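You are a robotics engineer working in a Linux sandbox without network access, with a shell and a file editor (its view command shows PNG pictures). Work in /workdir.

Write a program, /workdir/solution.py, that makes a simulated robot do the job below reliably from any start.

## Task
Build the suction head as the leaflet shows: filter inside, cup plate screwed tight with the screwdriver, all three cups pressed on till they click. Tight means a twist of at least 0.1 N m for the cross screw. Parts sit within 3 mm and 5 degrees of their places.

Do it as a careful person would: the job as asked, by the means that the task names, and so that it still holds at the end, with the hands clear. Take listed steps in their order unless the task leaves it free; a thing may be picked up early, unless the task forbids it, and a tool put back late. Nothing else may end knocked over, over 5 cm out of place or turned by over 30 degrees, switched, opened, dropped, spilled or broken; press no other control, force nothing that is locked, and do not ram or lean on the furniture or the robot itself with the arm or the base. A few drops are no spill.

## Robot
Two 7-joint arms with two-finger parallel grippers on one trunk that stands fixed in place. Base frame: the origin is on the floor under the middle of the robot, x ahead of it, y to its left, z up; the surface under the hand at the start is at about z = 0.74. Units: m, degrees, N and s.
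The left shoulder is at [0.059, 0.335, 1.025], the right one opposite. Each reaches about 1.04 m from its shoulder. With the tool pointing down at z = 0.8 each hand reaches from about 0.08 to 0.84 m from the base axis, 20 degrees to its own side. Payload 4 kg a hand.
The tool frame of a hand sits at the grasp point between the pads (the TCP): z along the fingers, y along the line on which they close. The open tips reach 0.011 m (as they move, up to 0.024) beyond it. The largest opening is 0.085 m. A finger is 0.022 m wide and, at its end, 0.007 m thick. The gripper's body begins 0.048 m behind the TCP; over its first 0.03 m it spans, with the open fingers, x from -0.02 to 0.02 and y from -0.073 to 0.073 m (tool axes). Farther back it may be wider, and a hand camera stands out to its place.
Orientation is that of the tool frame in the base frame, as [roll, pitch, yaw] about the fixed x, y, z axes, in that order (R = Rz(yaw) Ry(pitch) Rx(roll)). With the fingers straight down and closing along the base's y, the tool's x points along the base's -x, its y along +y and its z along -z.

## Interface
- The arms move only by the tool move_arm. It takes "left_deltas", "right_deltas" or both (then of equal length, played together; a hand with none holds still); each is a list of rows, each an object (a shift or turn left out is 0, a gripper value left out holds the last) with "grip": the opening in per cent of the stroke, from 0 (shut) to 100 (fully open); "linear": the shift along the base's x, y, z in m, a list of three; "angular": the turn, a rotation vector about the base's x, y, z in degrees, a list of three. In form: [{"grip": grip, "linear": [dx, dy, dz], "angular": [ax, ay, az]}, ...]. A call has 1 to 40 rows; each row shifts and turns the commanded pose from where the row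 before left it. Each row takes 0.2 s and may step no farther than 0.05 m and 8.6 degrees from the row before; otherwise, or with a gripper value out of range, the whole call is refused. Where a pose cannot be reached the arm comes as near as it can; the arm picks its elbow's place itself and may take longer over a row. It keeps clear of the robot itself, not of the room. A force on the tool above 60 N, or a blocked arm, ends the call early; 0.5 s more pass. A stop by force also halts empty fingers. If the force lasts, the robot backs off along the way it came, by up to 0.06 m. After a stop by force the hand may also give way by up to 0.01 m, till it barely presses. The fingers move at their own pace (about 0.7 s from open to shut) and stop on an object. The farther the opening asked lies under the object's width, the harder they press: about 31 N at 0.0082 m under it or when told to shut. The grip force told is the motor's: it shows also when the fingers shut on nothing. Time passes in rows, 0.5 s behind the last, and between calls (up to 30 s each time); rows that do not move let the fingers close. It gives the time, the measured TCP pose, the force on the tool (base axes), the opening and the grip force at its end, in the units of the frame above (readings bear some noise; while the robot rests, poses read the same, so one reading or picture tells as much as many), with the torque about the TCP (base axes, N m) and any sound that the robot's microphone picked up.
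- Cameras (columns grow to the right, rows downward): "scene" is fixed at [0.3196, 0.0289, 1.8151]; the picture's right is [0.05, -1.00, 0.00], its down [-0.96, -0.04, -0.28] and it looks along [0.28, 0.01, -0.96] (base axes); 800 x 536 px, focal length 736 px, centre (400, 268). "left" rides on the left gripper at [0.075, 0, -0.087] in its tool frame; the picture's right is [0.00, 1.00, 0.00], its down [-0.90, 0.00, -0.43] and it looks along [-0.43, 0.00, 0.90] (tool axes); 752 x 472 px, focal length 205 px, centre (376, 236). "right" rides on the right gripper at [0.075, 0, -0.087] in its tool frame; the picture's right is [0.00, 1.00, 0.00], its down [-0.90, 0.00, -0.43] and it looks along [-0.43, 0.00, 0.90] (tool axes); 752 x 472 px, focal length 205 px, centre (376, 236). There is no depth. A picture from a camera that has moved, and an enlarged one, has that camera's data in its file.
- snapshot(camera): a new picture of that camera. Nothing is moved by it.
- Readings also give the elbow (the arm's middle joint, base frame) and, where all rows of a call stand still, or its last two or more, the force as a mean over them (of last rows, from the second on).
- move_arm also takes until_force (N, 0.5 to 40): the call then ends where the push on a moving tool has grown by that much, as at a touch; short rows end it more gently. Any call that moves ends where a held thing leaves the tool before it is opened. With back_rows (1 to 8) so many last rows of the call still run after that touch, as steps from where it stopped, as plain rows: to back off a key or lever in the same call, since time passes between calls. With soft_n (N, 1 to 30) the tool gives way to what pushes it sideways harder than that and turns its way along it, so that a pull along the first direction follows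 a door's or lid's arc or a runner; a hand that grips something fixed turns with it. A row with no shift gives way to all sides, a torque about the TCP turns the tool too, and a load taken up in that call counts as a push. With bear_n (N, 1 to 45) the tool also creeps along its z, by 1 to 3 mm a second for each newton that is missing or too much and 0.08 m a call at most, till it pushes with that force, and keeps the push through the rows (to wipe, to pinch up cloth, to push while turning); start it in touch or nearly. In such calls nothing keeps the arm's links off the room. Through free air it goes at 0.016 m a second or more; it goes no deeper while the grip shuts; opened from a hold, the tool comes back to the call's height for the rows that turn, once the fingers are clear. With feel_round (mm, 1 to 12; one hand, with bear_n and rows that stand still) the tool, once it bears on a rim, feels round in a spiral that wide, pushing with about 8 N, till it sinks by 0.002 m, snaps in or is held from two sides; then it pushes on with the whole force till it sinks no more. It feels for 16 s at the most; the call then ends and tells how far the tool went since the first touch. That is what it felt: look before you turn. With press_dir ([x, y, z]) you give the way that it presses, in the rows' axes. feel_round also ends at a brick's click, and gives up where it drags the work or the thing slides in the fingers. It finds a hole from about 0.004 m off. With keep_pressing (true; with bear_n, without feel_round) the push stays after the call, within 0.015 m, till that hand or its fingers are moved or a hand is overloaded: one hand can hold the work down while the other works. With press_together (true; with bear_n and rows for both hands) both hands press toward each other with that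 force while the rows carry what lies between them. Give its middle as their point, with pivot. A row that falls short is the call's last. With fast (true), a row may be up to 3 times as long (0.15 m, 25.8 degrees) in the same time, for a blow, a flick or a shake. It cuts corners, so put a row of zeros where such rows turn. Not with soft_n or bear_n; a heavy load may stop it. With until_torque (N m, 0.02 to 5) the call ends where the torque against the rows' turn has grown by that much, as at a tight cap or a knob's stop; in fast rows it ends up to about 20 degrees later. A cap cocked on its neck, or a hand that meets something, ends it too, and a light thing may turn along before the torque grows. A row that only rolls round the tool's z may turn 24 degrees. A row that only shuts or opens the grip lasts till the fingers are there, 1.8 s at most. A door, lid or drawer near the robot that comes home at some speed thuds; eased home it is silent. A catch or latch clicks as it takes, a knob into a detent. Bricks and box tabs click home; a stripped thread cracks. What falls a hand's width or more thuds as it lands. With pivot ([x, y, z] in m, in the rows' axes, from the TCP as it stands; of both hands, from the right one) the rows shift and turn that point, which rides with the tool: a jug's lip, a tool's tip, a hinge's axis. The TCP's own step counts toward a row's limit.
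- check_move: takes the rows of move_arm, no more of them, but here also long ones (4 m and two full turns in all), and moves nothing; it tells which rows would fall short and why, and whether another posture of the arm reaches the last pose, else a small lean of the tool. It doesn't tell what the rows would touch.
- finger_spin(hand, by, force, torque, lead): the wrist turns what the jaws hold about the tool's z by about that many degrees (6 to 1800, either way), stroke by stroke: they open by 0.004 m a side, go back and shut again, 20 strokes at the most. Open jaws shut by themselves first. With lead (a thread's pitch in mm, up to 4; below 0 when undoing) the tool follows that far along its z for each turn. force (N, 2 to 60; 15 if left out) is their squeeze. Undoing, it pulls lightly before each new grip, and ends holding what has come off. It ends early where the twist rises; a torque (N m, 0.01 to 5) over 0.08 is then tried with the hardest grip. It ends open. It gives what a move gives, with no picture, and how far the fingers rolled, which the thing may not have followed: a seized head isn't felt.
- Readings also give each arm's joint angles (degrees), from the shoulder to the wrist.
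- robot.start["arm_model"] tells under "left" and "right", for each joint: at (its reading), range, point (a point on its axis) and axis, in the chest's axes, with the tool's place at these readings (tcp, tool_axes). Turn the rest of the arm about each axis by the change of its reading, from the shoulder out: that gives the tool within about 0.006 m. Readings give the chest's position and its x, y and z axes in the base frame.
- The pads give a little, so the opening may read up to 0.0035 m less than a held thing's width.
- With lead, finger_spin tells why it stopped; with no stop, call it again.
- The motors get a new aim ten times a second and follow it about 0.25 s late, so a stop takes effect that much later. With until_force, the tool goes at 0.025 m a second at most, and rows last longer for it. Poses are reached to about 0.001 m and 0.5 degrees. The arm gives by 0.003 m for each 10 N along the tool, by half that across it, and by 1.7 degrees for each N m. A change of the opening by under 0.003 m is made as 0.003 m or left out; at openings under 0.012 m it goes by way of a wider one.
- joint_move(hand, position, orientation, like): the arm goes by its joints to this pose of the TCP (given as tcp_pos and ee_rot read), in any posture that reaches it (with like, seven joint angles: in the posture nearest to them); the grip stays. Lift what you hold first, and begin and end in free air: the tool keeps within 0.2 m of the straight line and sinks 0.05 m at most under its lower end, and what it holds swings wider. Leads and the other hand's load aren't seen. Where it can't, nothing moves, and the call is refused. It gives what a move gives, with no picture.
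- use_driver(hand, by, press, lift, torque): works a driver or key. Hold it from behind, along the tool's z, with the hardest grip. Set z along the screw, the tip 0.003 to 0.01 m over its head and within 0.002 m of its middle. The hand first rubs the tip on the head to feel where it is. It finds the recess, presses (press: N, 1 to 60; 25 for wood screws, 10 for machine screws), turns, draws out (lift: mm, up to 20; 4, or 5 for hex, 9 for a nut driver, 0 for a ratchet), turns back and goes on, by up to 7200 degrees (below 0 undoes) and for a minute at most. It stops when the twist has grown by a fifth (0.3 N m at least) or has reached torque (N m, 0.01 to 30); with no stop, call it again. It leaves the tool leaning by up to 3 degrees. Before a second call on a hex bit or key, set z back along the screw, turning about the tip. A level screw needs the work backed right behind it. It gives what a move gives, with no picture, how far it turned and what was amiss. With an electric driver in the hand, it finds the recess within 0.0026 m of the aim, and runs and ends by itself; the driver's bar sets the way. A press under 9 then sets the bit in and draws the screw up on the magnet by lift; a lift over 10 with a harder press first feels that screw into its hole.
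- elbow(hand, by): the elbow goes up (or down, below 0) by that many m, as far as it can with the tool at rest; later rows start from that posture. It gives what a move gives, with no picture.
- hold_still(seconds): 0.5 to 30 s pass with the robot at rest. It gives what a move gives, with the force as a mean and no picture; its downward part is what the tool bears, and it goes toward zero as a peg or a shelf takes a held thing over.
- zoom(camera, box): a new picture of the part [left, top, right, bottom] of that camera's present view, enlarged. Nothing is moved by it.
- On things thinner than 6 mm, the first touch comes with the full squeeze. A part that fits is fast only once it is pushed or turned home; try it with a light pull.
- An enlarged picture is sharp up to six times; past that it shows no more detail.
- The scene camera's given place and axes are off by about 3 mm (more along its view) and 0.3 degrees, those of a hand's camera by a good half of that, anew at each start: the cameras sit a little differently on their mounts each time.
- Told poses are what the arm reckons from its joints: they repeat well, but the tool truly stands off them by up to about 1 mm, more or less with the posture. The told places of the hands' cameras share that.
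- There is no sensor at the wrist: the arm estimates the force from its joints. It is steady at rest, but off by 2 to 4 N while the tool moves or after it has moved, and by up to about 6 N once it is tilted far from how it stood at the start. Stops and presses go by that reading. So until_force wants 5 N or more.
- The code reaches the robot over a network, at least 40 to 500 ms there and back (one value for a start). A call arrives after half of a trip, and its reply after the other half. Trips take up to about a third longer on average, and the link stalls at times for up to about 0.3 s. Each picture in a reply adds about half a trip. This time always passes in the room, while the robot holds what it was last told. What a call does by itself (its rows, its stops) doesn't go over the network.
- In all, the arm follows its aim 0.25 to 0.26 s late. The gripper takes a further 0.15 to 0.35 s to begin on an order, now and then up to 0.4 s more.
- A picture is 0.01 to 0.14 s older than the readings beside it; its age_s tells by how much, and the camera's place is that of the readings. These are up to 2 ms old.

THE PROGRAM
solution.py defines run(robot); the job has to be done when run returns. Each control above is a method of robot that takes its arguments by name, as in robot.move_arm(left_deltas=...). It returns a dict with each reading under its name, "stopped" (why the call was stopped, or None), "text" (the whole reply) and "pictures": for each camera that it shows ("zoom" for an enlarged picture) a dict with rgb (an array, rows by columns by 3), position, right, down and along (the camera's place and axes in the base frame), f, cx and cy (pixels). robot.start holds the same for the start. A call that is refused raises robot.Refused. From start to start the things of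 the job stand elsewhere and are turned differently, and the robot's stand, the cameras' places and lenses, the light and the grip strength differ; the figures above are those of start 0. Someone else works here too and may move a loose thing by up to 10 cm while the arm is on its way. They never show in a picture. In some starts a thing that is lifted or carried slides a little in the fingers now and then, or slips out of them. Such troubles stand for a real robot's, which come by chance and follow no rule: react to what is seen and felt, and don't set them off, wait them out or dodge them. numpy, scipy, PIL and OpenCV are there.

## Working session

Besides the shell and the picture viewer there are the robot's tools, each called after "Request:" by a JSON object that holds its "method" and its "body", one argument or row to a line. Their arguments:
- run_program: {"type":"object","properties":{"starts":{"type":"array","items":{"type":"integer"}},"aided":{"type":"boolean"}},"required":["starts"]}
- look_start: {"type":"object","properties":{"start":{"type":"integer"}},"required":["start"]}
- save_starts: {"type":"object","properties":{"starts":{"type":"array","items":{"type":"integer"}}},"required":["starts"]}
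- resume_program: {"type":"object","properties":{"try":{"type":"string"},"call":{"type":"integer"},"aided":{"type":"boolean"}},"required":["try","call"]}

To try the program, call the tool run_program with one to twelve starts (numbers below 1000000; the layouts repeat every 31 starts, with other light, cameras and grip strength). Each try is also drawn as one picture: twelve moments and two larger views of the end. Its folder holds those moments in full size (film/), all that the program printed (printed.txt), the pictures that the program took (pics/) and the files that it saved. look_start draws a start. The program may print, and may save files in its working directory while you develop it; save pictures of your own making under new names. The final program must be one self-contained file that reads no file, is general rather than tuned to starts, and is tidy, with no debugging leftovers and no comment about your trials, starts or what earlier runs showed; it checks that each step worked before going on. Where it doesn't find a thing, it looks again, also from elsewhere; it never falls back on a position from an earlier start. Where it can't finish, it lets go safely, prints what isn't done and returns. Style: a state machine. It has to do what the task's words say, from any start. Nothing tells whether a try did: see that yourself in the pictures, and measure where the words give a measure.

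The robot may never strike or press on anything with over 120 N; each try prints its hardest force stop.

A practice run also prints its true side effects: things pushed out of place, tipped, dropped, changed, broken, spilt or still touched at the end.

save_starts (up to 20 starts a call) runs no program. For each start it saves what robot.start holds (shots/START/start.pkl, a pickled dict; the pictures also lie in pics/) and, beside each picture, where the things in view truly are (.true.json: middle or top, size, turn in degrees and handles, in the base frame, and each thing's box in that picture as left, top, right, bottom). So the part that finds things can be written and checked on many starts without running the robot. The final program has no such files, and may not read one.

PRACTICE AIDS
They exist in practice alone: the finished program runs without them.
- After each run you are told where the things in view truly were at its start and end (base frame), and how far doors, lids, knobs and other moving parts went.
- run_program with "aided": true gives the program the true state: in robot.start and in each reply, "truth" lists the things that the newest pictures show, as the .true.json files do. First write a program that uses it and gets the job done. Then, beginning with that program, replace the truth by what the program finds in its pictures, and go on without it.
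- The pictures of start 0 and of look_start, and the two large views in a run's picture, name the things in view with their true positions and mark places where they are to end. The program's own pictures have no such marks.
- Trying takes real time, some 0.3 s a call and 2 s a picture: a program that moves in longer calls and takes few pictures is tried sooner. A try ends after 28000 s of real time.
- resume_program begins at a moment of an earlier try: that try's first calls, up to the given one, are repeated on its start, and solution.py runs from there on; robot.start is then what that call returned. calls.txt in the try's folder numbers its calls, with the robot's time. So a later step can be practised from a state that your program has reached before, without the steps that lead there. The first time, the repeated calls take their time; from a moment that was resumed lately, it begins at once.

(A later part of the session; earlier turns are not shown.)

Request:
{"method": "run_program", "body": {
  "starts": [3,10,8,0],
  "aided": true
}}

```text
start 3: the program ran to its end; ended at 1596 s after 872 calls; force stops 0; side effects: none; picture: runs/025_start3/film.png
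truly, at the start (base frame, m): air filter middle [0.772, 0.293, 0.759], turned 48.0 degrees; cup plate middle [0.627, 0.445, 0.755], turned 131.0 degrees; cross screw middle [0.758, -0.255, 0.744], turned -113.0 degrees; cross screw middle [0.674, 0.021, 0.744], turned 75.0 degrees; suction cup middle [0.655, -0.232, 0.758], turned -112.0 degrees; suction cup middle [0.498, 0.16, 0.758], turned -53.0 degrees; suction cup middle [0.772, -0.203, 0.758], turned 158.0 degrees; cross screwdriver middle [0.543, -0.02, 0.755], turned -102.0 degrees
truly, at the end (base frame, m): air filter middle [0.65, 0.14, 0.81], turned 46.0 degrees; cup plate middle [0.635, 0.14, 0.83], turned -90.0 degrees; cross screw middle [0.65, 0.175, 0.818], turned 121.0 degrees; cross screw middle [0.65, 0.105, 0.818], turned -92.0 degrees; suction cup middle [0.593, 0.141, 0.847], turned 170.0 degrees; suction cup middle [0.679, 0.19, 0.846], turned -60.0 degrees; suction cup middle [0.679, 0.09, 0.846], turned 137.0 degrees

start 10: the program ran to its end; ended at 2018 s after 1070 calls; force stops 0; side effects: none; picture: runs/025_start10/film.png
truly, at the start (base frame, m): air filter middle [0.653, 0.126, 0.759], turned -38.0 degrees; cup plate middle [0.578, 0.273, 0.755], turned 20.0 degrees; cross screw middle [0.771, -0.168, 0.744], turned 13.0 degrees; cross screw middle [0.786, -0.237, 0.744], turned -36.0 degrees; suction cup middle [0.603, -0.037, 0.758], turned -30.0 degrees; suction cup middle [0.651, -0.312, 0.758], turned 115.0 degrees; suction cup middle [0.709, -0.073, 0.758], turned 133.0 degrees; cross screwdriver middle [0.467, -0.088, 0.755], turned -110.0 degrees
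truly, at the end (base frame, m): air filter middle [0.65, 0.04, 0.81], turned -37.0 degrees; cup plate middle [0.635, 0.041, 0.83], turned -90.0 degrees; cross screw middle [0.65, 0.005, 0.818], turned -96.0 degrees; cross screw middle [0.65, 0.075, 0.818], turned -25.0 degrees; suction cup middle [0.679, 0.091, 0.846], turned -31.0 degrees; suction cup middle [0.592, 0.041, 0.846], turned 126.0 degrees; suction cup middle [0.679, -0.01, 0.846], turned 6.0 degrees

start 8: the program ran to its end; ended at 263 s after 204 calls; force stops 0; side effects: none; picture: runs/025_start8/film.png
truly, at the start (base frame, m): air filter middle [0.507, -0.084, 0.759], turned 53.0 degrees; cup plate middle [0.508, 0.306, 0.755], turned -106.0 degrees; cross screw middle [0.728, -0.012, 0.744], turned 26.0 degrees; cross screw middle [0.508, -0.143, 0.744], turned -119.0 degrees; suction cup middle [0.445, 0.004, 0.758], turned -7.0 degrees; suction cup middle [0.757, 0.044, 0.758], turned 89.0 degrees; suction cup middle [0.744, -0.296, 0.758], turned -63.0 degrees; cross screwdriver middle [0.459, -0.272, 0.755], turned -96.0 degrees
truly, at the end (base frame, m): air filter middle [0.507, -0.084, 0.759], turned 53.0 degrees; cup plate middle [0.508, 0.306, 0.755], turned -106.0 degrees; cross screw middle [0.728, -0.012, 0.744], turned 26.0 degrees; cross screw middle [0.508, -0.143, 0.744], turned -119.0 degrees; suction cup middle [0.445, 0.004, 0.758], turned -7.0 degrees; suction cup middle [0.757, 0.044, 0.758], turned 89.0 degrees; suction cup middle [0.744, -0.296, 0.758], turned -63.0 degrees; cross screwdriver middle [0.459, -0.272, 0.755], turned -96.0 degrees

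start 0: the program ran to its end; ended at 908 s after 588 calls; force stops 0; side effects: none; picture: runs/025_start0/film.png
truly, at the start (base frame, m): air filter middle [0.667, 0.181, 0.759], turned -29.0 degrees; cup plate middle [0.606, 0.457, 0.755], turned -56.0 degrees; cross screw middle [0.722, -0.047, 0.744], turned -29.0 degrees; cross screw middle [0.665, -0.007, 0.744], turned 11.0 degrees; suction cup middle [0.644, -0.278, 0.758], turned 31.0 degrees; suction cup middle [0.727, 0.158, 0.758], turned 92.0 degrees; suction cup middle [0.705, -0.194, 0.758], turned -172.0 degrees; cross screwdriver middle [0.551, -0.128, 0.755], turned -81.0 degrees
truly, at the end (base frame, m): cup plate middle [0.585, 0.09, 0.83], turned -90.0 degrees; cross screw middle [0.688, -0.022, 0.744], turned -83.0 degrees; cross screw middle [0.6, 0.125, 0.818], turned 118.0 degrees; suction cup middle [0.644, -0.278, 0.758], turned 31.0 degrees; suction cup middle [0.727, 0.158, 0.758], turned 92.0 degrees; suction cup middle [0.705, -0.194, 0.758], turned -172.0 degrees
```

```bash
cd /workdir; for d in runs/025_*; do echo "== $d"; grep '!!\|CRASH\|Error\|confirm\|press \|cpu' $d/log.txt | cut -c1-170; done
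```

```text
== runs/025_start0
[31 40s]   fit in confirm q0.19 moved [4.4 0.8 0. ] [0. 0. 0.] to [0.6039 0.0905 0.791 ]
[81 95s]   fit in confirm q0.69 moved [-0.1  0.3  0. ] [0. 0. 0.] to [0.5994 0.0901 0.791 ]
[89 103s] !! seat_plate: the plate is not where it was
[129 160s]   fit in confirm q0.76 moved [0.2 0.1 0. ] [0. 0. 0.] to [0.5997 0.0899 0.815 ]
[130 160s]   fit in confirm q0.44 moved [-3.2 -0.7  0. ] [0. 0. 0.] to [0.5966 0.124  0.815 ]
[130 160s]   fit in confirm q0.44 moved [-2.9 -0.5  0. ] [0. 0. 0.] to [0.5962 0.0543 0.815 ]
[264 296s] !! stand_screw: the screw slipped out of the left hand
[268 305s]   fit in confirm q0.44 moved [-3.2 -0.7  0. ] [0. 0. 0.] to [0.5967 0.1241 0.815 ]
[268 305s]   fit in confirm q0.43 moved [-2.9 -0.4  0. ] [0. 0. 0.] to [0.5962 0.0544 0.815 ]
[316 362s]   fit in confirm q0.55 moved [0.1 0.4 0. ] [0. 0. 0.] to [0.6    0.1251 0.815 ]
[316 362s]   fit in confirm q0.44 moved [-2.9 -0.4  0. ] [0. 0. 0.] to [0.5963 0.0544 0.815 ]
[488 792s] !! tighten: the screw does not show in its hole
[493 797s] !! tighten: the screw does not show in its hole
[498 802s] !! tighten: the screw does not show in its hole
[503 806s] !! tighten: the screw does not show in its hole
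[508 811s] !! tighten: the screw does not show in its hole
[513 815s] !! tighten: the screw does not show in its hole
[518 820s] !! tighten: the screw does not show in its hole
[523 824s] !! tighten: the screw does not show in its hole
[528 829s] !! tighten: the screw does not show in its hole
[533 833s] !! tighten: the screw does not show in its hole
[538 838s] !! tighten: the screw does not show in its hole
[543 842s] !! tighten: the screw does not show in its hole
[548 847s] !! tighten: the screw does not show in its hole
[553 852s] !! tighten: the screw does not show in its hole
[558 856s] !! tighten: the screw does not show in its hole
[588 908s] !! Not done: 3 x cup not in place.
[588 908s] !! Not done: 1 x screw not tight.
[588 908s] cpu 32
== runs/025_start10
[31 45s]   fit in confirm q0.18 moved [3.8 0.2 0. ] [0. 0. 0.] to [0.6541 0.0411 0.791 ]
[84 108s]   fit in confirm q0.70 moved [-0.3 -0.6  0. ] [0. 0. 0.] to [0.65   0.0402 0.791 ]
[108 144s] !! seat_plate: the plate slipped out of the left hand
[148 205s]   fit in confirm q0.73 moved [0.2 0.3 0. ] [0. 0. 0.] to [0.6505 0.0412 0.815 ]
[149 205s]   fit in confirm q0.44 moved [-3.6 -0.9  0. ] [0. 0. 0.] to [0.6469 0.075  0.815 ]
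[149 205s]   fit in confirm q0.43 moved [-3.7 -0.6  0. ] [0. 0. 0.] to [0.6464 0.0052 0.815 ]
[209 301s] !! stand_screw: the screw sits askew in the fingers
[219 323s]   fit in confirm q0.44 moved [-3.5 -0.9  0. ] [0. 0. 0.] to [0.6469 0.075  0.815 ]
[219 323s]   fit in confirm q0.43 moved [-3.7 -0.6  0. ] [0. 0. 0.] to [0.6464 0.0053 0.815 ]
[260 379s]   fit in confirm q0.44 moved [-3.6 -0.9  0. ] [0. 0. 0.] to [0.6469 0.075  0.815 ]
[260 379s]   fit in confirm q0.50 moved [ 0.1 -0.3  0. ] [0. 0. 0.] to [0.6503 0.0055 0.815 ]
[281 414s] !! stand_screw: the screw looks different from each side
[285 421s]   fit in confirm q0.44 moved [-3.5 -0.9  0. ] [0. 0. 0.] to [0.6469 0.0749 0.815 ]
[285 421s]   fit in confirm q0.50 moved [ 0.1 -0.3  0. ] [0. 0. 0.] to [0.6503 0.0056 0.815 ]
[306 457s] !! stand_screw: the screw looks different from each side
[310 464s]   fit in confirm q0.44 moved [-3.5 -0.9  0. ] [0. 0. 0.] to [0.6469 0.075  0.815 ]
[310 464s]   fit in confirm q0.50 moved [ 0.2 -0.3  0. ] [0. 0. 0.] to [0.6503 0.0055 0.815 ]
[331 500s] !! stand_screw: the screw looks different from each side
[335 507s]   fit in confirm q0.44 moved [-3.5 -0.9  0. ] [0. 0. 0.] to [0.6469 0.075  0.815 ]
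[335 507s]   fit in confirm q0.50 moved [ 0.1 -0.3  0. ] [0. 0. 0.] to [0.6503 0.0055 0.815 ]
[356 542s] !! stand_screw: the screw looks different from each side
[360 549s]   fit in confirm q0.44 moved [-3.5 -0.9  0. ] [0. 0. 0.] to [0.6469 0.075  0.815 ]
[360 549s]   fit in confirm q0.50 moved [ 0.2 -0.3  0. ] [0. 0. 0.] to [0.6503 0.0055 0.815 ]
[381 584s] !! stand_screw: the screw looks different from each side
[385 590s]   fit in confirm q0.44 moved [-3.5 -0.9  0. ] [0. 0. 0.] to [0.6469 0.075  0.815 ]
[385 590s]   fit in confirm q0.50 moved [ 0.1 -0.3  0. ] [0. 0. 0.] to [0.6503 0.0055 0.815 ]
[406 626s] !! stand_screw: the screw looks different from each side
[410 633s]   fit in confirm q0.44 moved [-3.6 -0.9  0. ] [0. 0. 0.] to [0.6469 0.075  0.815 ]
[410 633s]   fit in confirm q0.50 moved [ 0.2 -0.3  0. ] [0. 0. 0.] to [0.6503 0.0055 0.815 ]
[430 667s] !! stand_screw: the screw looks different from each side
[434 674s]   fit in confirm q0.44 moved [-3.5 -0.9  0. ] [0. 0. 0.] to [0.6469 0.075  0.815 ]
[434 674s]   fit in confirm q0.50 moved [ 0.2 -0.3  0. ] [0. 0. 0.] to [0.6503 0.0055 0.815 ]
[455 710s] !! stand_screw: the screw looks different from each side
[459 717s]   fit in confirm q0.44 moved [-3.5 -0.9  0. ] [0. 0. 0.] to [0.6469 0.075  0.815 ]
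[459 717s]   fit in confirm q0.50 moved [ 0.2 -0.3  0. ] [0. 0. 0.] to [0.6503 0.0055 0.815 ]
[480 753s] !! stand_screw: the screw looks different from each side
[484 760s]   fit in confirm q0.44 moved [-3.5 -0.9  0. ] [0. 0. 0.] to [0.6469 0.075  0.815 ]
[484 760s]   fit in confirm q0.50 moved [ 0.1 -0.3  0. ] [0. 0. 0.] to [0.6503 0.0055 0.815 ]
[505 795s] !! stand_screw: the screw looks different from each side
[509 802s]   fit in confirm q0.44 moved [-3.5 -0.9  0. ] [0. 0. 0.] to [0.6469 0.075  0.815 ]
[509 802s]   fit in confirm q0.50 moved [ 0.2 -0.3  0. ] [0. 0. 0.] to [0.6503 0.0056 0.815 ]
[538 857s] !! stand_screw: the screw slipped out of the right hand
[542 863s]   fit in confirm q0.44 moved [-3.6 -0.8  0. ] [0. 0. 0.] to [0.6469 0.075  0.815 ]
[542 863s]   fit in confirm q0.50 moved [ 0.2 -0.3  0. ] [0. 0. 0.] to [0.6503 0.0055 0.815 ]
[574 904s] !! stand_screw: the screw sits askew in the fingers
[584 924s]   fit in confirm q0.43 moved [-3.5 -0.9  0. ] [0. 0. 0.] to [0.6469 0.075  0.815 ]
[584 924s]   fit in confirm q0.50 moved [ 0.2 -0.3  0. ] [0. 0. 0.] to [0.6503 0.0055 0.815 ]
[631 986s]   fit in confirm q0.45 moved [0.6 0.4 0. ] [0. 0. 0.] to [0.6511 0.0762 0.815 ]
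[631 986s]   fit in confirm q0.50 moved [ 0.1 -0.3  0. ] [0. 0. 0.] to [0.6503 0.0055 0.815 ]
[986 1881s]    press 14 False [-4.1, -1.2, 12.9] [0.5921 0.0416 0.8305]
[987 1883s]    press 20 False [0.7, 0.1, 13.7] [0.5963 0.0427 0.8241]
[988 1884s]    press 27 True [-3.5, -0.3, 17.3] [0.5939 0.043  0.8086]
[995 1896s]   fit in confirm q0.79 moved [-0.8  1.   0. ] [0. 0. 0.] to [0.5915 0.0421 0.828 ]
[1025 1945s]    press 14 False [-1.1, -1.3, 14.0] [ 0.6793 -0.0093  0.8324]
[1026 1947s]    press 20 True [-3.6, -3.8, 18.5] [ 0.6799 -0.0098  0.8277]
[1033 1959s]   fit in confirm q0.79 moved [-0.8  1.   0. ] [0. 0. 0.] to [0.5915 0.042  0.828 ]
[1033 1959s]   fit in confirm q0.78 moved [-0.1  0.1  0. ] [0. 0. 0.] to [ 0.679  -0.0094  0.828 ]
[1062 2005s]    press 14 False [-4.1, 1.4, 12.6] [0.6799 0.0913 0.8324]
[1063 2007s]    press 20 True [-3.2, 1.0, 17.9] [0.6811 0.0909 0.8261]
[1070 2018s]   fit in confirm q0.79 moved [-0.8  0.9  0. ] [0. 0. 0.] to [0.5915 0.042  0.828 ]
[1070 2018s]   fit in confirm q0.78 moved [-0.1  0.   0. ] [0. 0. 0.] to [ 0.679  -0.0095  0.828 ]
[1070 2018s]   fit in confirm q0.78 moved [0.9 0.4 0. ] [0. 0. 0.] to [0.6804 0.0913 0.828 ]
[1070 2018s] !! The suction head is built.
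[1070 2018s] cpu 78
== runs/025_start3
[31 42s]   fit in confirm q0.19 moved [ 3.3 -1.   0. ] [0. 0. 0.] to [0.6534 0.1391 0.791 ]
[92 113s]   fit in confirm q0.70 moved [-0.4 -0.1  0. ] [0. 0. 0.] to [0.6497 0.14   0.791 ]
[130 171s]   fit in confirm q0.75 moved [0.2 0.3 0. ] [0. 0. 0.] to [0.6503 0.1403 0.815 ]
[131 171s]   fit in confirm q0.39 moved [-3.6 -2.4  0. ] [0. 0. 0.] to [0.6469 0.1727 0.815 ]
[131 171s]   fit in confirm q0.40 moved [-3.6 -1.4  0. ] [0. 0. 0.] to [0.6462 0.1036 0.815 ]
[153 208s] !! stand_screw: the screw looks different from each side
[157 216s]   fit in confirm q0.39 moved [-3.6 -2.4  0. ] [0. 0. 0.] to [0.6468 0.1727 0.815 ]
[157 216s]   fit in confirm q0.40 moved [-3.6 -1.4  0. ] [0. 0. 0.] to [0.6462 0.1037 0.815 ]
[177 247s] !! stand_screw: the fingers did not close on the screw
[181 254s]   fit in confirm q0.39 moved [-3.6 -2.4  0. ] [0. 0. 0.] to [0.6469 0.1727 0.815 ]
[181 254s]   fit in confirm q0.40 moved [-3.6 -1.5  0. ] [0. 0. 0.] to [0.6462 0.1036 0.815 ]
[211 286s] !! stand_screw: the screw looks different from each side
[215 292s]   fit in confirm q0.39 moved [-3.6 -2.4  0. ] [0. 0. 0.] to [0.6468 0.1727 0.815 ]
[215 292s]   fit in confirm q0.40 moved [-3.6 -1.4  0. ] [0. 0. 0.] to [0.6462 0.1037 0.815 ]
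[241 332s] !! stand_screw: the fingers did not close on the screw
[245 339s]   fit in confirm q0.39 moved [-3.6 -2.4  0. ] [0. 0. 0.] to [0.6469 0.1727 0.815 ]
[245 339s]   fit in confirm q0.40 moved [-3.6 -1.5  0. ] [0. 0. 0.] to [0.6462 0.1036 0.815 ]
[336 458s]   fit in confirm q0.48 moved [-0.2  0.1  0. ] [0. 0. 0.] to [0.6503 0.1751 0.815 ]
[336 458s]   fit in confirm q0.40 moved [-3.6 -1.4  0. ] [0. 0. 0.] to [0.6462 0.1037 0.815 ]
[360 502s] !! stand_screw: the screw looks different from each side
[364 510s]   fit in confirm q0.47 moved [-0.2  0.1  0. ] [0. 0. 0.] to [0.6503 0.1751 0.815 ]
[364 510s]   fit in confirm q0.40 moved [-3.6 -1.4  0. ] [0. 0. 0.] to [0.6462 0.1036 0.815 ]
[439 624s]   fit in confirm q0.47 moved [-0.2  0.1  0. ] [0. 0. 0.] to [0.6503 0.1751 0.815 ]
[439 624s]   fit in confirm q0.51 moved [0.6 0.2 0. ] [0. 0. 0.] to [0.6503 0.1052 0.815 ]
[785 1463s]    press 14 False [-5.1, 1.0, 12.7] [0.6796 0.1904 0.8316]
[786 1465s]    press 20 True [-7.1, 1.3, 19.9] [0.6805 0.1896 0.8267]
[793 1475s]   fit in confirm q0.80 moved [-0.1  0.2  0. ] [0. 0. 0.] to [0.6795 0.1902 0.828 ]
[824 1522s]    press 14 False [-1.0, -3.5, 12.8] [0.5944 0.1412 0.8337]
[825 1524s]    press 20 False [-1.2, -4.0, 19.0] [0.5969 0.1419 0.8319]
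[826 1526s]    press 27 True [-2.4, -5.1, 25.0] [0.5972 0.1434 0.8271]
[833 1538s]   fit in confirm q0.80 moved [-0.2  0.2  0. ] [0. 0. 0.] to [0.6795 0.1902 0.828 ]
[833 1538s]   fit in confirm q0.79 moved [1.7 1.  0. ] [0. 0. 0.] to [0.5939 0.1416 0.828 ]
[864 1583s]    press 14 False [-2.4, -2.6, 12.9] [0.6812 0.0912 0.8345]
[865 1585s]    press 20 True [-3.9, -4.6, 18.9] [0.6823 0.0921 0.8297]
[872 1596s]   fit in confirm q0.80 moved [-0.2  0.2  0. ] [0. 0. 0.] to [0.6795 0.1902 0.828 ]
[872 1596s]   fit in confirm q0.79 moved [1.6 0.9 0. ] [0. 0. 0.] to [0.5937 0.1415 0.828 ]
[872 1596s]   fit in confirm q0.81 moved [0.8 0.6 0. ] [0. 0. 0.] to [0.6794 0.0901 0.828 ]
[872 1596s] !! The suction head is built.
[872 1596s] cpu 54
== runs/025_start8
[16 18s] !! get_ready: the right camera does not show the fingers
[29 36s] !! get_ready: the right camera does not show the fingers
[42 52s] !! get_ready: the right camera does not show the fingers
[55 69s] !! get_ready: the right camera does not show the fingers
[68 86s] !! get_ready: the right camera does not show the fingers
[74 93s] !! get_ready: the left camera does not show the fingers
[87 109s] !! get_ready: the right camera does not show the fingers
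[100 127s] !! get_ready: the right camera does not show the fingers
[113 144s] !! get_ready: the right camera does not show the fingers
[126 161s] !! get_ready: the right camera does not show the fingers
[139 178s] !! get_ready: the right camera does not show the fingers
[152 195s] !! get_ready: the right camera does not show the fingers
[165 212s] !! get_ready: the right camera does not show the fingers
[178 228s] !! get_ready: the right camera does not show the fingers
[191 245s] !! get_ready: the right camera does not show the fingers
[204 262s] !! get_ready: the right camera does not show the fingers
[204 262s] !! Not done: 1 x filter not in place.
[204 262s] !! Not done: 1 x plate not in place.
[204 262s] !! Not done: 2 x screw not in place.
[204 262s] !! Not done: 3 x cup not in place.
[204 262s] !! Not done: 2 x screw not tight.
[204 262s] cpu 3
```

```bash
cd /workdir && wc src/* && cat src/10_geometry* src/15_models* 
```

```text
  143   467  3625 src/10_geometry.py
  125   690  5742 src/15_models.py
  206  1242 10620 src/20_vision.py
  248  1374 11704 src/30_arm.py
  212  1409 11472 src/40_bench.py
  121   826  5951 src/50_planner.py
  343  1997 18035 src/60_hands.py
  190   793  8782 src/70_job.py
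 1588  8798 75931 total
"""Builds the suction head: filter, cup plate, two screws and three cups.

The job is a state machine (class Job). Each state finds what it needs in new
pictures, acts, checks the outcome and names the next state. Poses are 4 x 4
matrices in the base frame; lengths are in m, angles in degrees.
"""
import functools
import itertools
from collections import Counter
from contextlib import suppress
from dataclasses import dataclass, field

import cv2
import numpy as np
from scipy.ndimage import map_coordinates
from scipy.spatial.transform import Rotation

X, Y, Z = np.eye(3)
TABLE = 0.74


class Setback(Exception):
    """A step did not work; its state may be tried again."""


# --------------------------------------------------------------------- geometry

def unit(v):
    v = np.asarray(v, float)
    return v / np.linalg.norm(v, axis=-1, keepdims=True)


def turn(axis, degrees):
    return cv2.Rodrigues(unit(axis) * np.radians(degrees))[0]


def rotation_vector(R):
    return Rotation.from_matrix(R).as_rotvec(degrees=True)


def heading(degrees):
    return turn(Z, degrees) @ X


def bearing(v):
    return float(np.degrees(np.arctan2(v[1], v[0])))


def wrap(degrees):
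    return (degrees + 180.0) % 360.0 - 180.0


def angle(a, b):
    return float(np.degrees(np.arccos(np.clip(unit(a) @ unit(b), -1, 1))))


def swing(a, b):
    """The least rotation that takes direction a to direction b."""
    axis = np.cross(a, b)
    return turn(axis, angle(a, b)) if np.linalg.norm(axis) > 1e-9 else np.eye(3)


def axes(z, x):
    """The rotation with this z axis and its x axis nearest to x."""
    z = unit(z)
    y = unit(np.cross(z, x))
    return np.column_stack([np.cross(y, z), y, z])


def pose(position=(0, 0, 0), rotation=np.eye(3)):
    T = np.eye(4)
    T[:3, :3], T[:3, 3] = rotation, position
    return T


def origin(T):
    return T[:3, 3]


def inverse(T):
    return pose(-T[:3, :3].T @ origin(T), T[:3, :3].T)


def apply(T, points):
    return np.asarray(points, float) @ T[:3, :3].T + origin(T)


def shifted(T, by):
    return pose(by) @ T


def raised(T, by):
    return shifted(T, by * Z)


def backed(T, by):
    """The tool pose T drawn back along its fingers."""
    return T @ pose(-by * Z)


def apart(a, b):
    """The level distance between two points."""
    return float(np.hypot(*(np.asarray(a)[:2] - np.asarray(b)[:2])))


def difference(A, B):
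    """The distance and the angle between two poses."""
    cosine = (np.sum(A[:3, :3] * B[:3, :3]) - 1) / 2
    return float(np.linalg.norm(origin(A) - origin(B))), float(np.degrees(np.arccos(np.clip(cosine, -1, 1))))


def near(A, B, distance, degrees):
    return all(np.less(difference(A, B), (distance, degrees)))


def tool_axes(yaw, lean=(0, 0, 0)):
    """Fingers down, turned by yaw about the vertical, then leaned by a rotation vector."""
    return cv2.Rodrigues(np.radians(lean))[0] @ turn(Z, yaw) @ np.diag([-1.0, 1, -1])


def yaw_and_lean(R):
    lean = swing(-Z, R[:, 2])
    return bearing(-lean.T @ R[:, 0]), rotation_vector(lean)


def ring(radius, z, centre=(0, 0), n=32, phase=0.0):
    a = np.radians(phase + np.arange(n) * 360 / n)
    return np.column_stack([centre[0] + radius * np.cos(a), centre[1] + radius * np.sin(a), np.full(n, z)])


def lathe(*profile, centre=(0, 0)):
    """A turned body as convex solids, from (z, radius) pairs."""
    rings = [ring(r, z, centre) for z, r in profile]
    return [np.vstack(pair) for pair in zip(rings, rings[1:])]


def box(xs, ys, zs):
    return np.array(list(itertools.product(xs, ys, zs)), float)


def moved(T, solids):
    return [apply(T, s) for s in solids]


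# ------------------------------------------------------------- the parts' shapes
# A turned part has its origin at the end that goes into the assembly; its z runs to the other end.

HOUSING_TOP = 0.075
SCREW_HOLES = np.array([[0, 0.035, 0], [0, -0.035, 0]])
NIPPLES = np.array([0.058 * heading(a) for a in (60, -60, 180)])
PLATE_TOP, NIPPLE_TOP, BOSS_TOP = 0.008, 0.023, 0.030
RACK_TOP = 0.012
FILTER_DEPTH, CUP_SEAT, LOOSE_CUP = 0.024, 0.013, 0.021

FILTER = lathe((0, 0.016), (0.038, 0.016))
CUP = lathe((0, 0.0094), (0.012, 0.0094), (0.0162, 0.0162), (0.0178, 0.0162), (0.0213, 0.0128),
            (0.0253, 0.0173), (0.0269, 0.0173), (0.0294, 0.0144), (0.035, 0.0197), (0.036, 0.0197))
SHANK = lathe((0, 0.0022), (0.001, 0.003), (0.014, 0.003))
HEAD = lathe((0.014, 0.0055), (0.017, 0.0055), (0.0183, 0.004))
BIT = lathe((0, 0.001), (0.005, 0.0028), (0.013, 0.0028))
WINGS = [np.vstack([box((-r, r), (-w, w), [z]) for z, r, w in ((0, 6e-4, 3e-4), (0.0045, 0.0028, 3e-4), (0.013, 0.0028, 0.0012))])
         @ turn(Z, a) for a in (0, 90)]
BLADE = lathe((0.013, 0.003), (0.103, 0.003))
HANDLE = lathe((0.103, 0.0107), (0.107, 0.0128), (0.122, 0.0122), (0.138, 0.0151), (0.154, 0.0164),
               (0.188, 0.0164), (0.197, 0.0153), (0.202, 0.007))
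TRIANGLE = [np.vstack([ring(0.0208, z, c) for c in NIPPLES for z in (0, PLATE_TOP)])]
BOSS = lathe((PLATE_TOP, 0.021), (BOSS_TOP, 0.021))
BRASS = [s for c in NIPPLES for s in [np.vstack([ring(0.0084, z, c, 6) for z in (PLATE_TOP, 0.0135)])]
         + lathe((0.0135, 0.0047), (NIPPLE_TOP, 0.0047), centre=c)]
PLATE_HOLES = [ring(0.0037, PLATE_TOP, c) for c in SCREW_HOLES]
PIN_HOLE = [ring(0.0034, PLATE_TOP, (0.035, 0))]

# The fixtures, from the middle of the housing's top.
SEAL = [ring(0.0235, 0.0005)]
TAPPED_HOLES = [ring(0.0032, 0, c) for c in SCREW_HOLES]
BASE_PLATE = [box((-0.0655, 0.0655), (-0.0655, 0.0655), (-HOUSING_TOP, 0.008 - HOUSING_TOP))]
HOUSING = lathe((-HOUSING_TOP, 0.048), (0, 0.048)) + [box((0.04, 0.072), (-0.008, 0.008), (-0.05, -0.028))] \
    + [s for x, y in itertools.product((-0.053, 0.053), repeat=2)
       for s in lathe((-HOUSING_TOP, 0.007), (0.015 - HOUSING_TOP, 0.007), centre=(x, y))]
RACK = [box((0.024, 0.094), (-0.327, -0.127), (-HOUSING_TOP, RACK_TOP - HOUSING_TOP)),
        box((-0.022, 0.024), (-0.287, -0.167), (-HOUSING_TOP, RACK_TOP - HOUSING_TOP))]
PEGS = [s for y in (-0.155, -0.227, -0.3) for s in lathe((-0.07, 0.005), (-0.05, 0.005), centre=(0.064, y))]

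# The leaflet is a tent; it is known by the blue cups in its drawings (across, up the page).
LEAFLET = [box((-d, d), (-0.21, 0.21), (0, 0.265 * (1.08 - d / 0.0965))) for d in np.linspace(0.0965, 0.008, 12)]
LEAFLET_PRINT = np.array([(-0.0965 + 0.342 * up, across, 0.94 * up) for across, up in [
    (-0.161, 0.105), (-0.126, 0.034), (-0.09, 0.105), (-0.011, 0.115), (0.037, 0.091),
    (0.042, 0.132), (0.111, 0.143), (0.124, 0.099), (0.158, 0.082), (0.161, 0.111)]])


@dataclass(eq=False)
class Kind:
    """A kind of loose thing: its looks, how it is gripped, and how it lies on its side."""
    name: str
    count: int
    looks: list
    length: float
    width: float
    grip_at: float
    grip_depth: float
    slope: float = 0.0
    lying_height: float = 0.0
    more_solids: list = field(default_factory=list)

    @property
    def solids(self):
        return [s for _, solids in self.looks for s in solids] + self.more_solids

    @property
    def radius(self):
        return float(np.linalg.norm(np.vstack(self.solids) - self.length / 2 * Z, axis=1).max())

    def lying(self, foot, direction):
        tilted = axes(turn(Z, direction) @ turn(Y, -self.slope) @ X, Z)
        return pose(foot + self.lying_height * Z, tilted) @ pose(-self.length / 2 * Z)

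    def standing(self, foot, yaw=0.0):
        return pose(foot, turn(Z, yaw))


AIR_FILTER = Kind("filter", 1, [("orange", FILTER)], length=0.038,
                  width=0.032, grip_at=0.033, grip_depth=0.006, lying_height=0.016)
CUP_PLATE = Kind("plate", 1, [("brass", BRASS), ("dark", PLATE_HOLES + PIN_HOLE)], length=BOSS_TOP,
                 width=0.042, grip_at=0.021, grip_depth=0.009, more_solids=TRIANGLE + BOSS)
SCREW = Kind("screw", 2, [("rough", SHANK + HEAD)], length=0.018,
             width=0.011, grip_at=0.0157, grip_depth=0.0, slope=12, lying_height=0.0043)
SUCTION_CUP = Kind("cup", 3, [("blue", CUP)], length=0.036,
                   width=0.039, grip_at=0.031, grip_depth=0.014, slope=16, lying_height=0.0168)
DRIVER = Kind("screwdriver", 1, [("dark", HANDLE), ("dark", BIT)], length=0.202,
              width=0.006, grip_at=0.085, grip_depth=0.007, slope=3.3, lying_height=0.0148, more_solids=BLADE)
DRIVER_HELD = [("grey", HANDLE), ("grey", BLADE), ("dark", BIT)]
KINDS = (AIR_FILTER, CUP_PLATE, SCREW, SUCTION_CUP, DRIVER)

# What shows of a part in its seat.
SEATED_LOOKS = {AIR_FILTER: [("orange", lathe((FILTER_DEPTH, 0.016), (0.038, 0.016)))],
                SCREW: [("grey", [ring(0.0044, 0.018)]), ("grey", [ring(0.0028, 0.018)]),
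                        ("grey", lathe((0.014, 0.0053), (0.017, 0.0053), (0.018, 0.0044)))],
                CUP_PLATE: CUP_PLATE.looks, SUCTION_CUP: SUCTION_CUP.looks}


@dataclass(eq=False)
class Thing:
    kind: Kind
    pose: np.ndarray
    quality: float = 1.0

    def along(self, length):
        return apply(self.pose, length * Z)

    @property
    def middle(self):
        return self.along(self.kind.length / 2)

    @property
    def axis(self):
        return self.pose[:3, 2]

    @property
    def upright(self):
        return self.axis[2] > 0.8

    @property
    def solids(self):
        return moved(self.pose, self.kind.solids)

    @property
    def floor(self):
        return np.vstack(self.solids)[:, 2].min()
```

```bash
cd /workdir && cat src/20_vision*
```

```text
# ----------------------------------------------------------------------- vision

SHADES = {"grey": (1 / 3, 1 / 3, 1 / 3), "dark": (-1 / 3, -1 / 3, -1 / 3), "blue": (-1.5, 0, 1.5),
          "orange": (2, -1.5, -0.5), "red": (3, -3, 0), "green": (-2.5, 5, -2.5), "brass": (1, 1, -2)}


def smooth(image, sigma):
    return cv2.GaussianBlur(image.astype(np.float32), (0, 0), sigma)


class View:
    """A picture with its camera. Its colours are scaled so that the table is near 1."""

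    def __init__(self, picture, white, error=0.0, hidden=()):
        self.rgb = picture["rgb"].astype(np.float32) / np.float32(white)
        self.position = np.asarray(picture["position"], float) + error
        self.axes = np.array([picture[k] for k in ("right", "down", "along")], float)
        self.f, self.centre = picture["f"], np.array([picture["cx"], picture["cy"]]) - 0.5
        self.size = np.array(self.rgb.shape[1::-1])
        self.hidden = list(hidden)
        self.shades = {}

    def shade(self, name):
        """The picture with its colours mixed so that one kind of surface stands out."""
        if name not in self.shades:
            self.shades[name] = self.roughness() if name == "rough" else self.rgb @ np.float32(SHADES[name])
        return self.shades[name]

    def tint(self, name):
        """Like shade, but the same in light and shadow."""
        return smooth(self.shade(name), 0.8) / (smooth(self.rgb.max(axis=2), 0.8) + 0.06)

    def roughness(self):
        """Fine detail on colourless surfaces: a screw has it, the table and shadows have not."""
        grey = self.shade("grey")
        detail = smooth(np.abs(smooth(grey, 0.8) - smooth(grey, 2.2)), 1.4) / (smooth(grey, 15) + 0.05)
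        detail = np.maximum(detail - 1.2 * np.median(detail), 0)
        coloured = (np.abs(self.tint("blue")) > 0.5) | (self.tint("green") > 0.6)
        return detail / (detail + 0.008) * (smooth(coloured, 3.5) < 0.06)

    def project(self, points):
        d = (np.asarray(points) - self.position) @ self.axes.T
        return self.centre + self.f * d[..., :2] / np.maximum(d[..., 2:], 0.005)

    def at_height(self, pixel, z):
        ray = np.append((np.asarray(pixel) - self.centre) / self.f, 1) @ self.axes
        return self.position + ray * (z - self.position[2]) / ray[2]

    def scale(self, point):
        """Pixels per metre at a point."""
        return self.f / max(0.005, (point - self.position) @ self.axes[2])

    def shows(self, points, margin=3):
        uv = self.project(points)
        return np.all((uv > margin) & (uv < self.size - 1 - margin), axis=-1)

    def sample(self, name, points):
        uv = self.project(points)
        return map_coordinates(self.shade(name), [uv[..., 1], uv[..., 0]], order=1, mode="nearest")

    def cover(self, solids):
        """The pixels that these solids cover."""
        mask = np.zeros(self.size[::-1], np.uint8)
        for solid in solids:
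            corners = np.clip(self.project(solid), -2e4, 2e4).round().astype(np.int32)
            cv2.fillConvexPoly(mask, cv2.convexHull(corners), 1)
        return mask > 0

    def spots(self, mask, z, least, most):
        """The middles of the mask's blobs whose inner radius lies within bounds, at height z."""
        depth = cv2.distanceTransform(mask.astype(np.uint8), cv2.DIST_L2, 5)
        peaks = np.argwhere((depth > 0) & (depth == cv2.dilate(depth, np.ones((5, 5)))))
        found, taken = [], []
        for v, u in sorted(peaks, key=lambda p: -depth[p[0], p[1]])[:1500]:
            point = self.at_height((u, v), z)
            radius = depth[v, u] / self.scale(point)
            if radius >= least and all(apart(point, p) > 1.6 * r for p, r in taken):
                taken.append((point, radius))
                if radius <= most:
                    found.append(point)
        return found

    def hull(self, solid):
        """A convex solid's corners on its outline, their pixels, and its edges' outward normals."""
        uv = self.project(solid)
        order = cv2.convexHull(uv.astype(np.float32), returnPoints=False)[:, 0]
        edges = np.roll(uv[order], -1, axis=0) - uv[order]
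        keep = np.linalg.norm(edges, axis=1) > 1e-6
        return solid[order][keep], uv[order][keep], unit(edges[keep]) @ [[0, -1], [1, 0]]

    def outline(self, solids, hidden=(), count=160):
        """Points on the visible outline of a union of convex solids, and its normals in the picture."""
        hulls = [self.hull(s) for s in [*solids, *hidden, *self.hidden]]
        points, normals = [], []
        spans = [np.linalg.norm(np.roll(uv, -1, axis=0) - uv, axis=1) for _, uv, _ in hulls[:len(solids)]]
        spacing = sum(s.sum() for s in spans) / (3 * count)
        for i, span in enumerate(spans):
            corners, _, outward = hulls[i]
            ends = np.cumsum(span)
            way = np.arange(spacing / 2, ends[-1], spacing)
            k = np.searchsorted(ends, way)
            back = ((ends[k] - way) / span[k])[:, None]
            p = back * corners[k] + (1 - back) * np.roll(corners, -1, axis=0)[k]
            uv, free = self.project(p) + 0.1 * outward[k], self.shows(p)
            for j, (_, pixels, sides) in enumerate(hulls):
                if j != i and len(pixels) > 2:
                    free &= (uv @ sides.T - np.sum(pixels * sides, axis=1)).max(axis=1) > 0
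            points.append(p[free])
            normals.append(outward[k][free])
        points, normals = np.vstack(points), np.vstack(normals)
        every = max(1, len(points) // count)
        return points[::every], normals[::every]


class Camera:
    """One of the robot's cameras. Its place and error are told in the frame of what carries it."""

    def __init__(self, robot, name, carrier=np.eye(4)):
        self.robot, self.name = robot, name
        picture = robot.snapshot(camera=name)["pictures"][name]
        directions = np.transpose([picture[k] for k in ("right", "down", "along")])
        self.place = inverse(carrier) @ pose(picture["position"], directions)
        self.f, self.centre = picture["f"], np.array([picture["cx"], picture["cy"]])
        self.size = np.array(picture["rgb"].shape[1::-1])
        self.white, self.error = np.ones(3), np.zeros(3)

    def look(self, point=None, radius=None, carrier=np.eye(4), hidden=()):
        """A new picture: the whole view, or enlarged so that it shows this radius round the point."""
        error = carrier[:3, :3] @ self.error
        if point is None:
            picture = self.robot.snapshot(camera=self.name)["pictures"][self.name]
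        else:
            seen = apply(inverse(carrier @ self.place), point - error)
            scale = self.f / max(seen[2], 0.02)
            half = self.size * np.clip(radius * scale / self.size[1], 1 / 12, 1 / 2.02)
            middle = np.clip(self.centre + scale * seen[:2], half, self.size - half)
            corners = np.r_[middle - half, middle + half].tolist()
            picture = self.robot.zoom(camera=self.name, box=corners)["pictures"]["zoom"]
        return View(picture, self.white, error, hidden)

    def balance(self, view):
        """Takes the commonest colour of a picture, the table's, as white."""
        self.white = self.white * np.median(view.rgb.reshape(-1, 3), axis=0)


class Edges:
    """Tells how well an outline, moved in many ways, lies on the edges of one picture."""

    def __init__(self, view, name, points, normals, doubt):
        self.view, self.points, self.normals, self.signed = view, points, normals, name != "grey"
        scale = view.scale(points.mean(axis=0))
        blur = max(1.1, 0.4 * doubt * scale, 0.0007 * scale if name == "rough" else 0)
        uv = view.project(points)
        border = 3 * (doubt * scale + blur) + 4
        self.corner = np.maximum(uv.min(axis=0) - border, 0).astype(int)
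        right, bottom = (uv.max(axis=0) + border).astype(int)
        part = smooth(view.shade(name)[self.corner[1]:bottom, self.corner[0]:right], blur)
        self.slopes = np.dstack(np.gradient(part)[::-1]).astype(np.float32) * np.float32(2.5 * np.hypot(blur, 1.3))

    def strength(self, points):
        uv = (self.view.project(points) - self.corner).astype(np.float32)
        slope = cv2.remap(self.slopes, uv[..., 0], uv[..., 1], cv2.INTER_CUBIC)
        across = -np.sum(slope * self.normals, axis=-1)
        along = slope[..., 0] * self.normals[:, 1] - slope[..., 1] * self.normals[:, 0]
        edge = np.maximum((across if self.signed else np.abs(across)) - 0.7 * np.abs(along), 0)
        return edge / (edge + 0.25)


def fit(views, looks, T, shift, twist=(0, 0, 0), frame=np.eye(3), hidden=(), rounds=4, tries=160):
    """Moves a model from pose T till its outlines lie on the edges of the pictures.

    looks is a list of (shade name, solids). shift and twist tell how far the pose may be off
    along and about the axes of frame. Returns the pose and its quality, from 0 to 1.
    """
    random = np.random.default_rng(0)
    leeway = np.r_[shift, np.radians(twist)]
    size = max(np.linalg.norm(s, axis=1).max() for _, solids in looks for s in solids)
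    mean, spread, quality = np.zeros(6), np.diag((leeway > 0) * 1.0), 0.0

    def placed(x):
        change = np.atleast_2d(x) * leeway
        return Rotation.from_rotvec(change[:, 3:] @ frame.T).as_matrix() @ T[:3, :3], origin(T) + change[:, :3] @ frame.T

    doubt = max(max(shift), 0.5 * size * leeway[3:].max())
    for _ in range(rounds):
        now = pose(*[a[0] for a in placed(mean)][::-1])
        edges = []
        for view, (name, solids) in itertools.product(views, looks):
            points, normals = view.outline(moved(now, solids), hidden)
            if len(points) >= 12:
                edges.append((Edges(view, name, points, normals, doubt), apply(inverse(now), points)))
        if not edges:
            return T, 0.0
        for _ in range(4):
            x = mean + random.standard_normal((tries, 6)) @ spread
            x[0] = mean
            R, p = placed(x)
            marks = np.mean([e.strength(local @ R.transpose(0, 2, 1) + p[:, None]).mean(axis=1) for e, local in edges], 0)
            best = x[np.argsort(-marks * (1 - 0.006 * np.sum(x ** 2, axis=1)))[:tries // 8]]
            values, vectors = np.linalg.eigh(np.cov(best.T) + np.outer(best.mean(0) - mean, best.mean(0) - mean) / 2)
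            mean, spread, quality = best.mean(axis=0), (vectors * np.sqrt(np.maximum(values, 0))).T, marks.max()
        doubt /= 3
        spread = 1.3 * spread + np.diag(leeway > 0) * 0.3 * doubt / max(max(shift), 1e-4)
    return pose(*[a[0] for a in placed(mean)][::-1]), float(quality)
```

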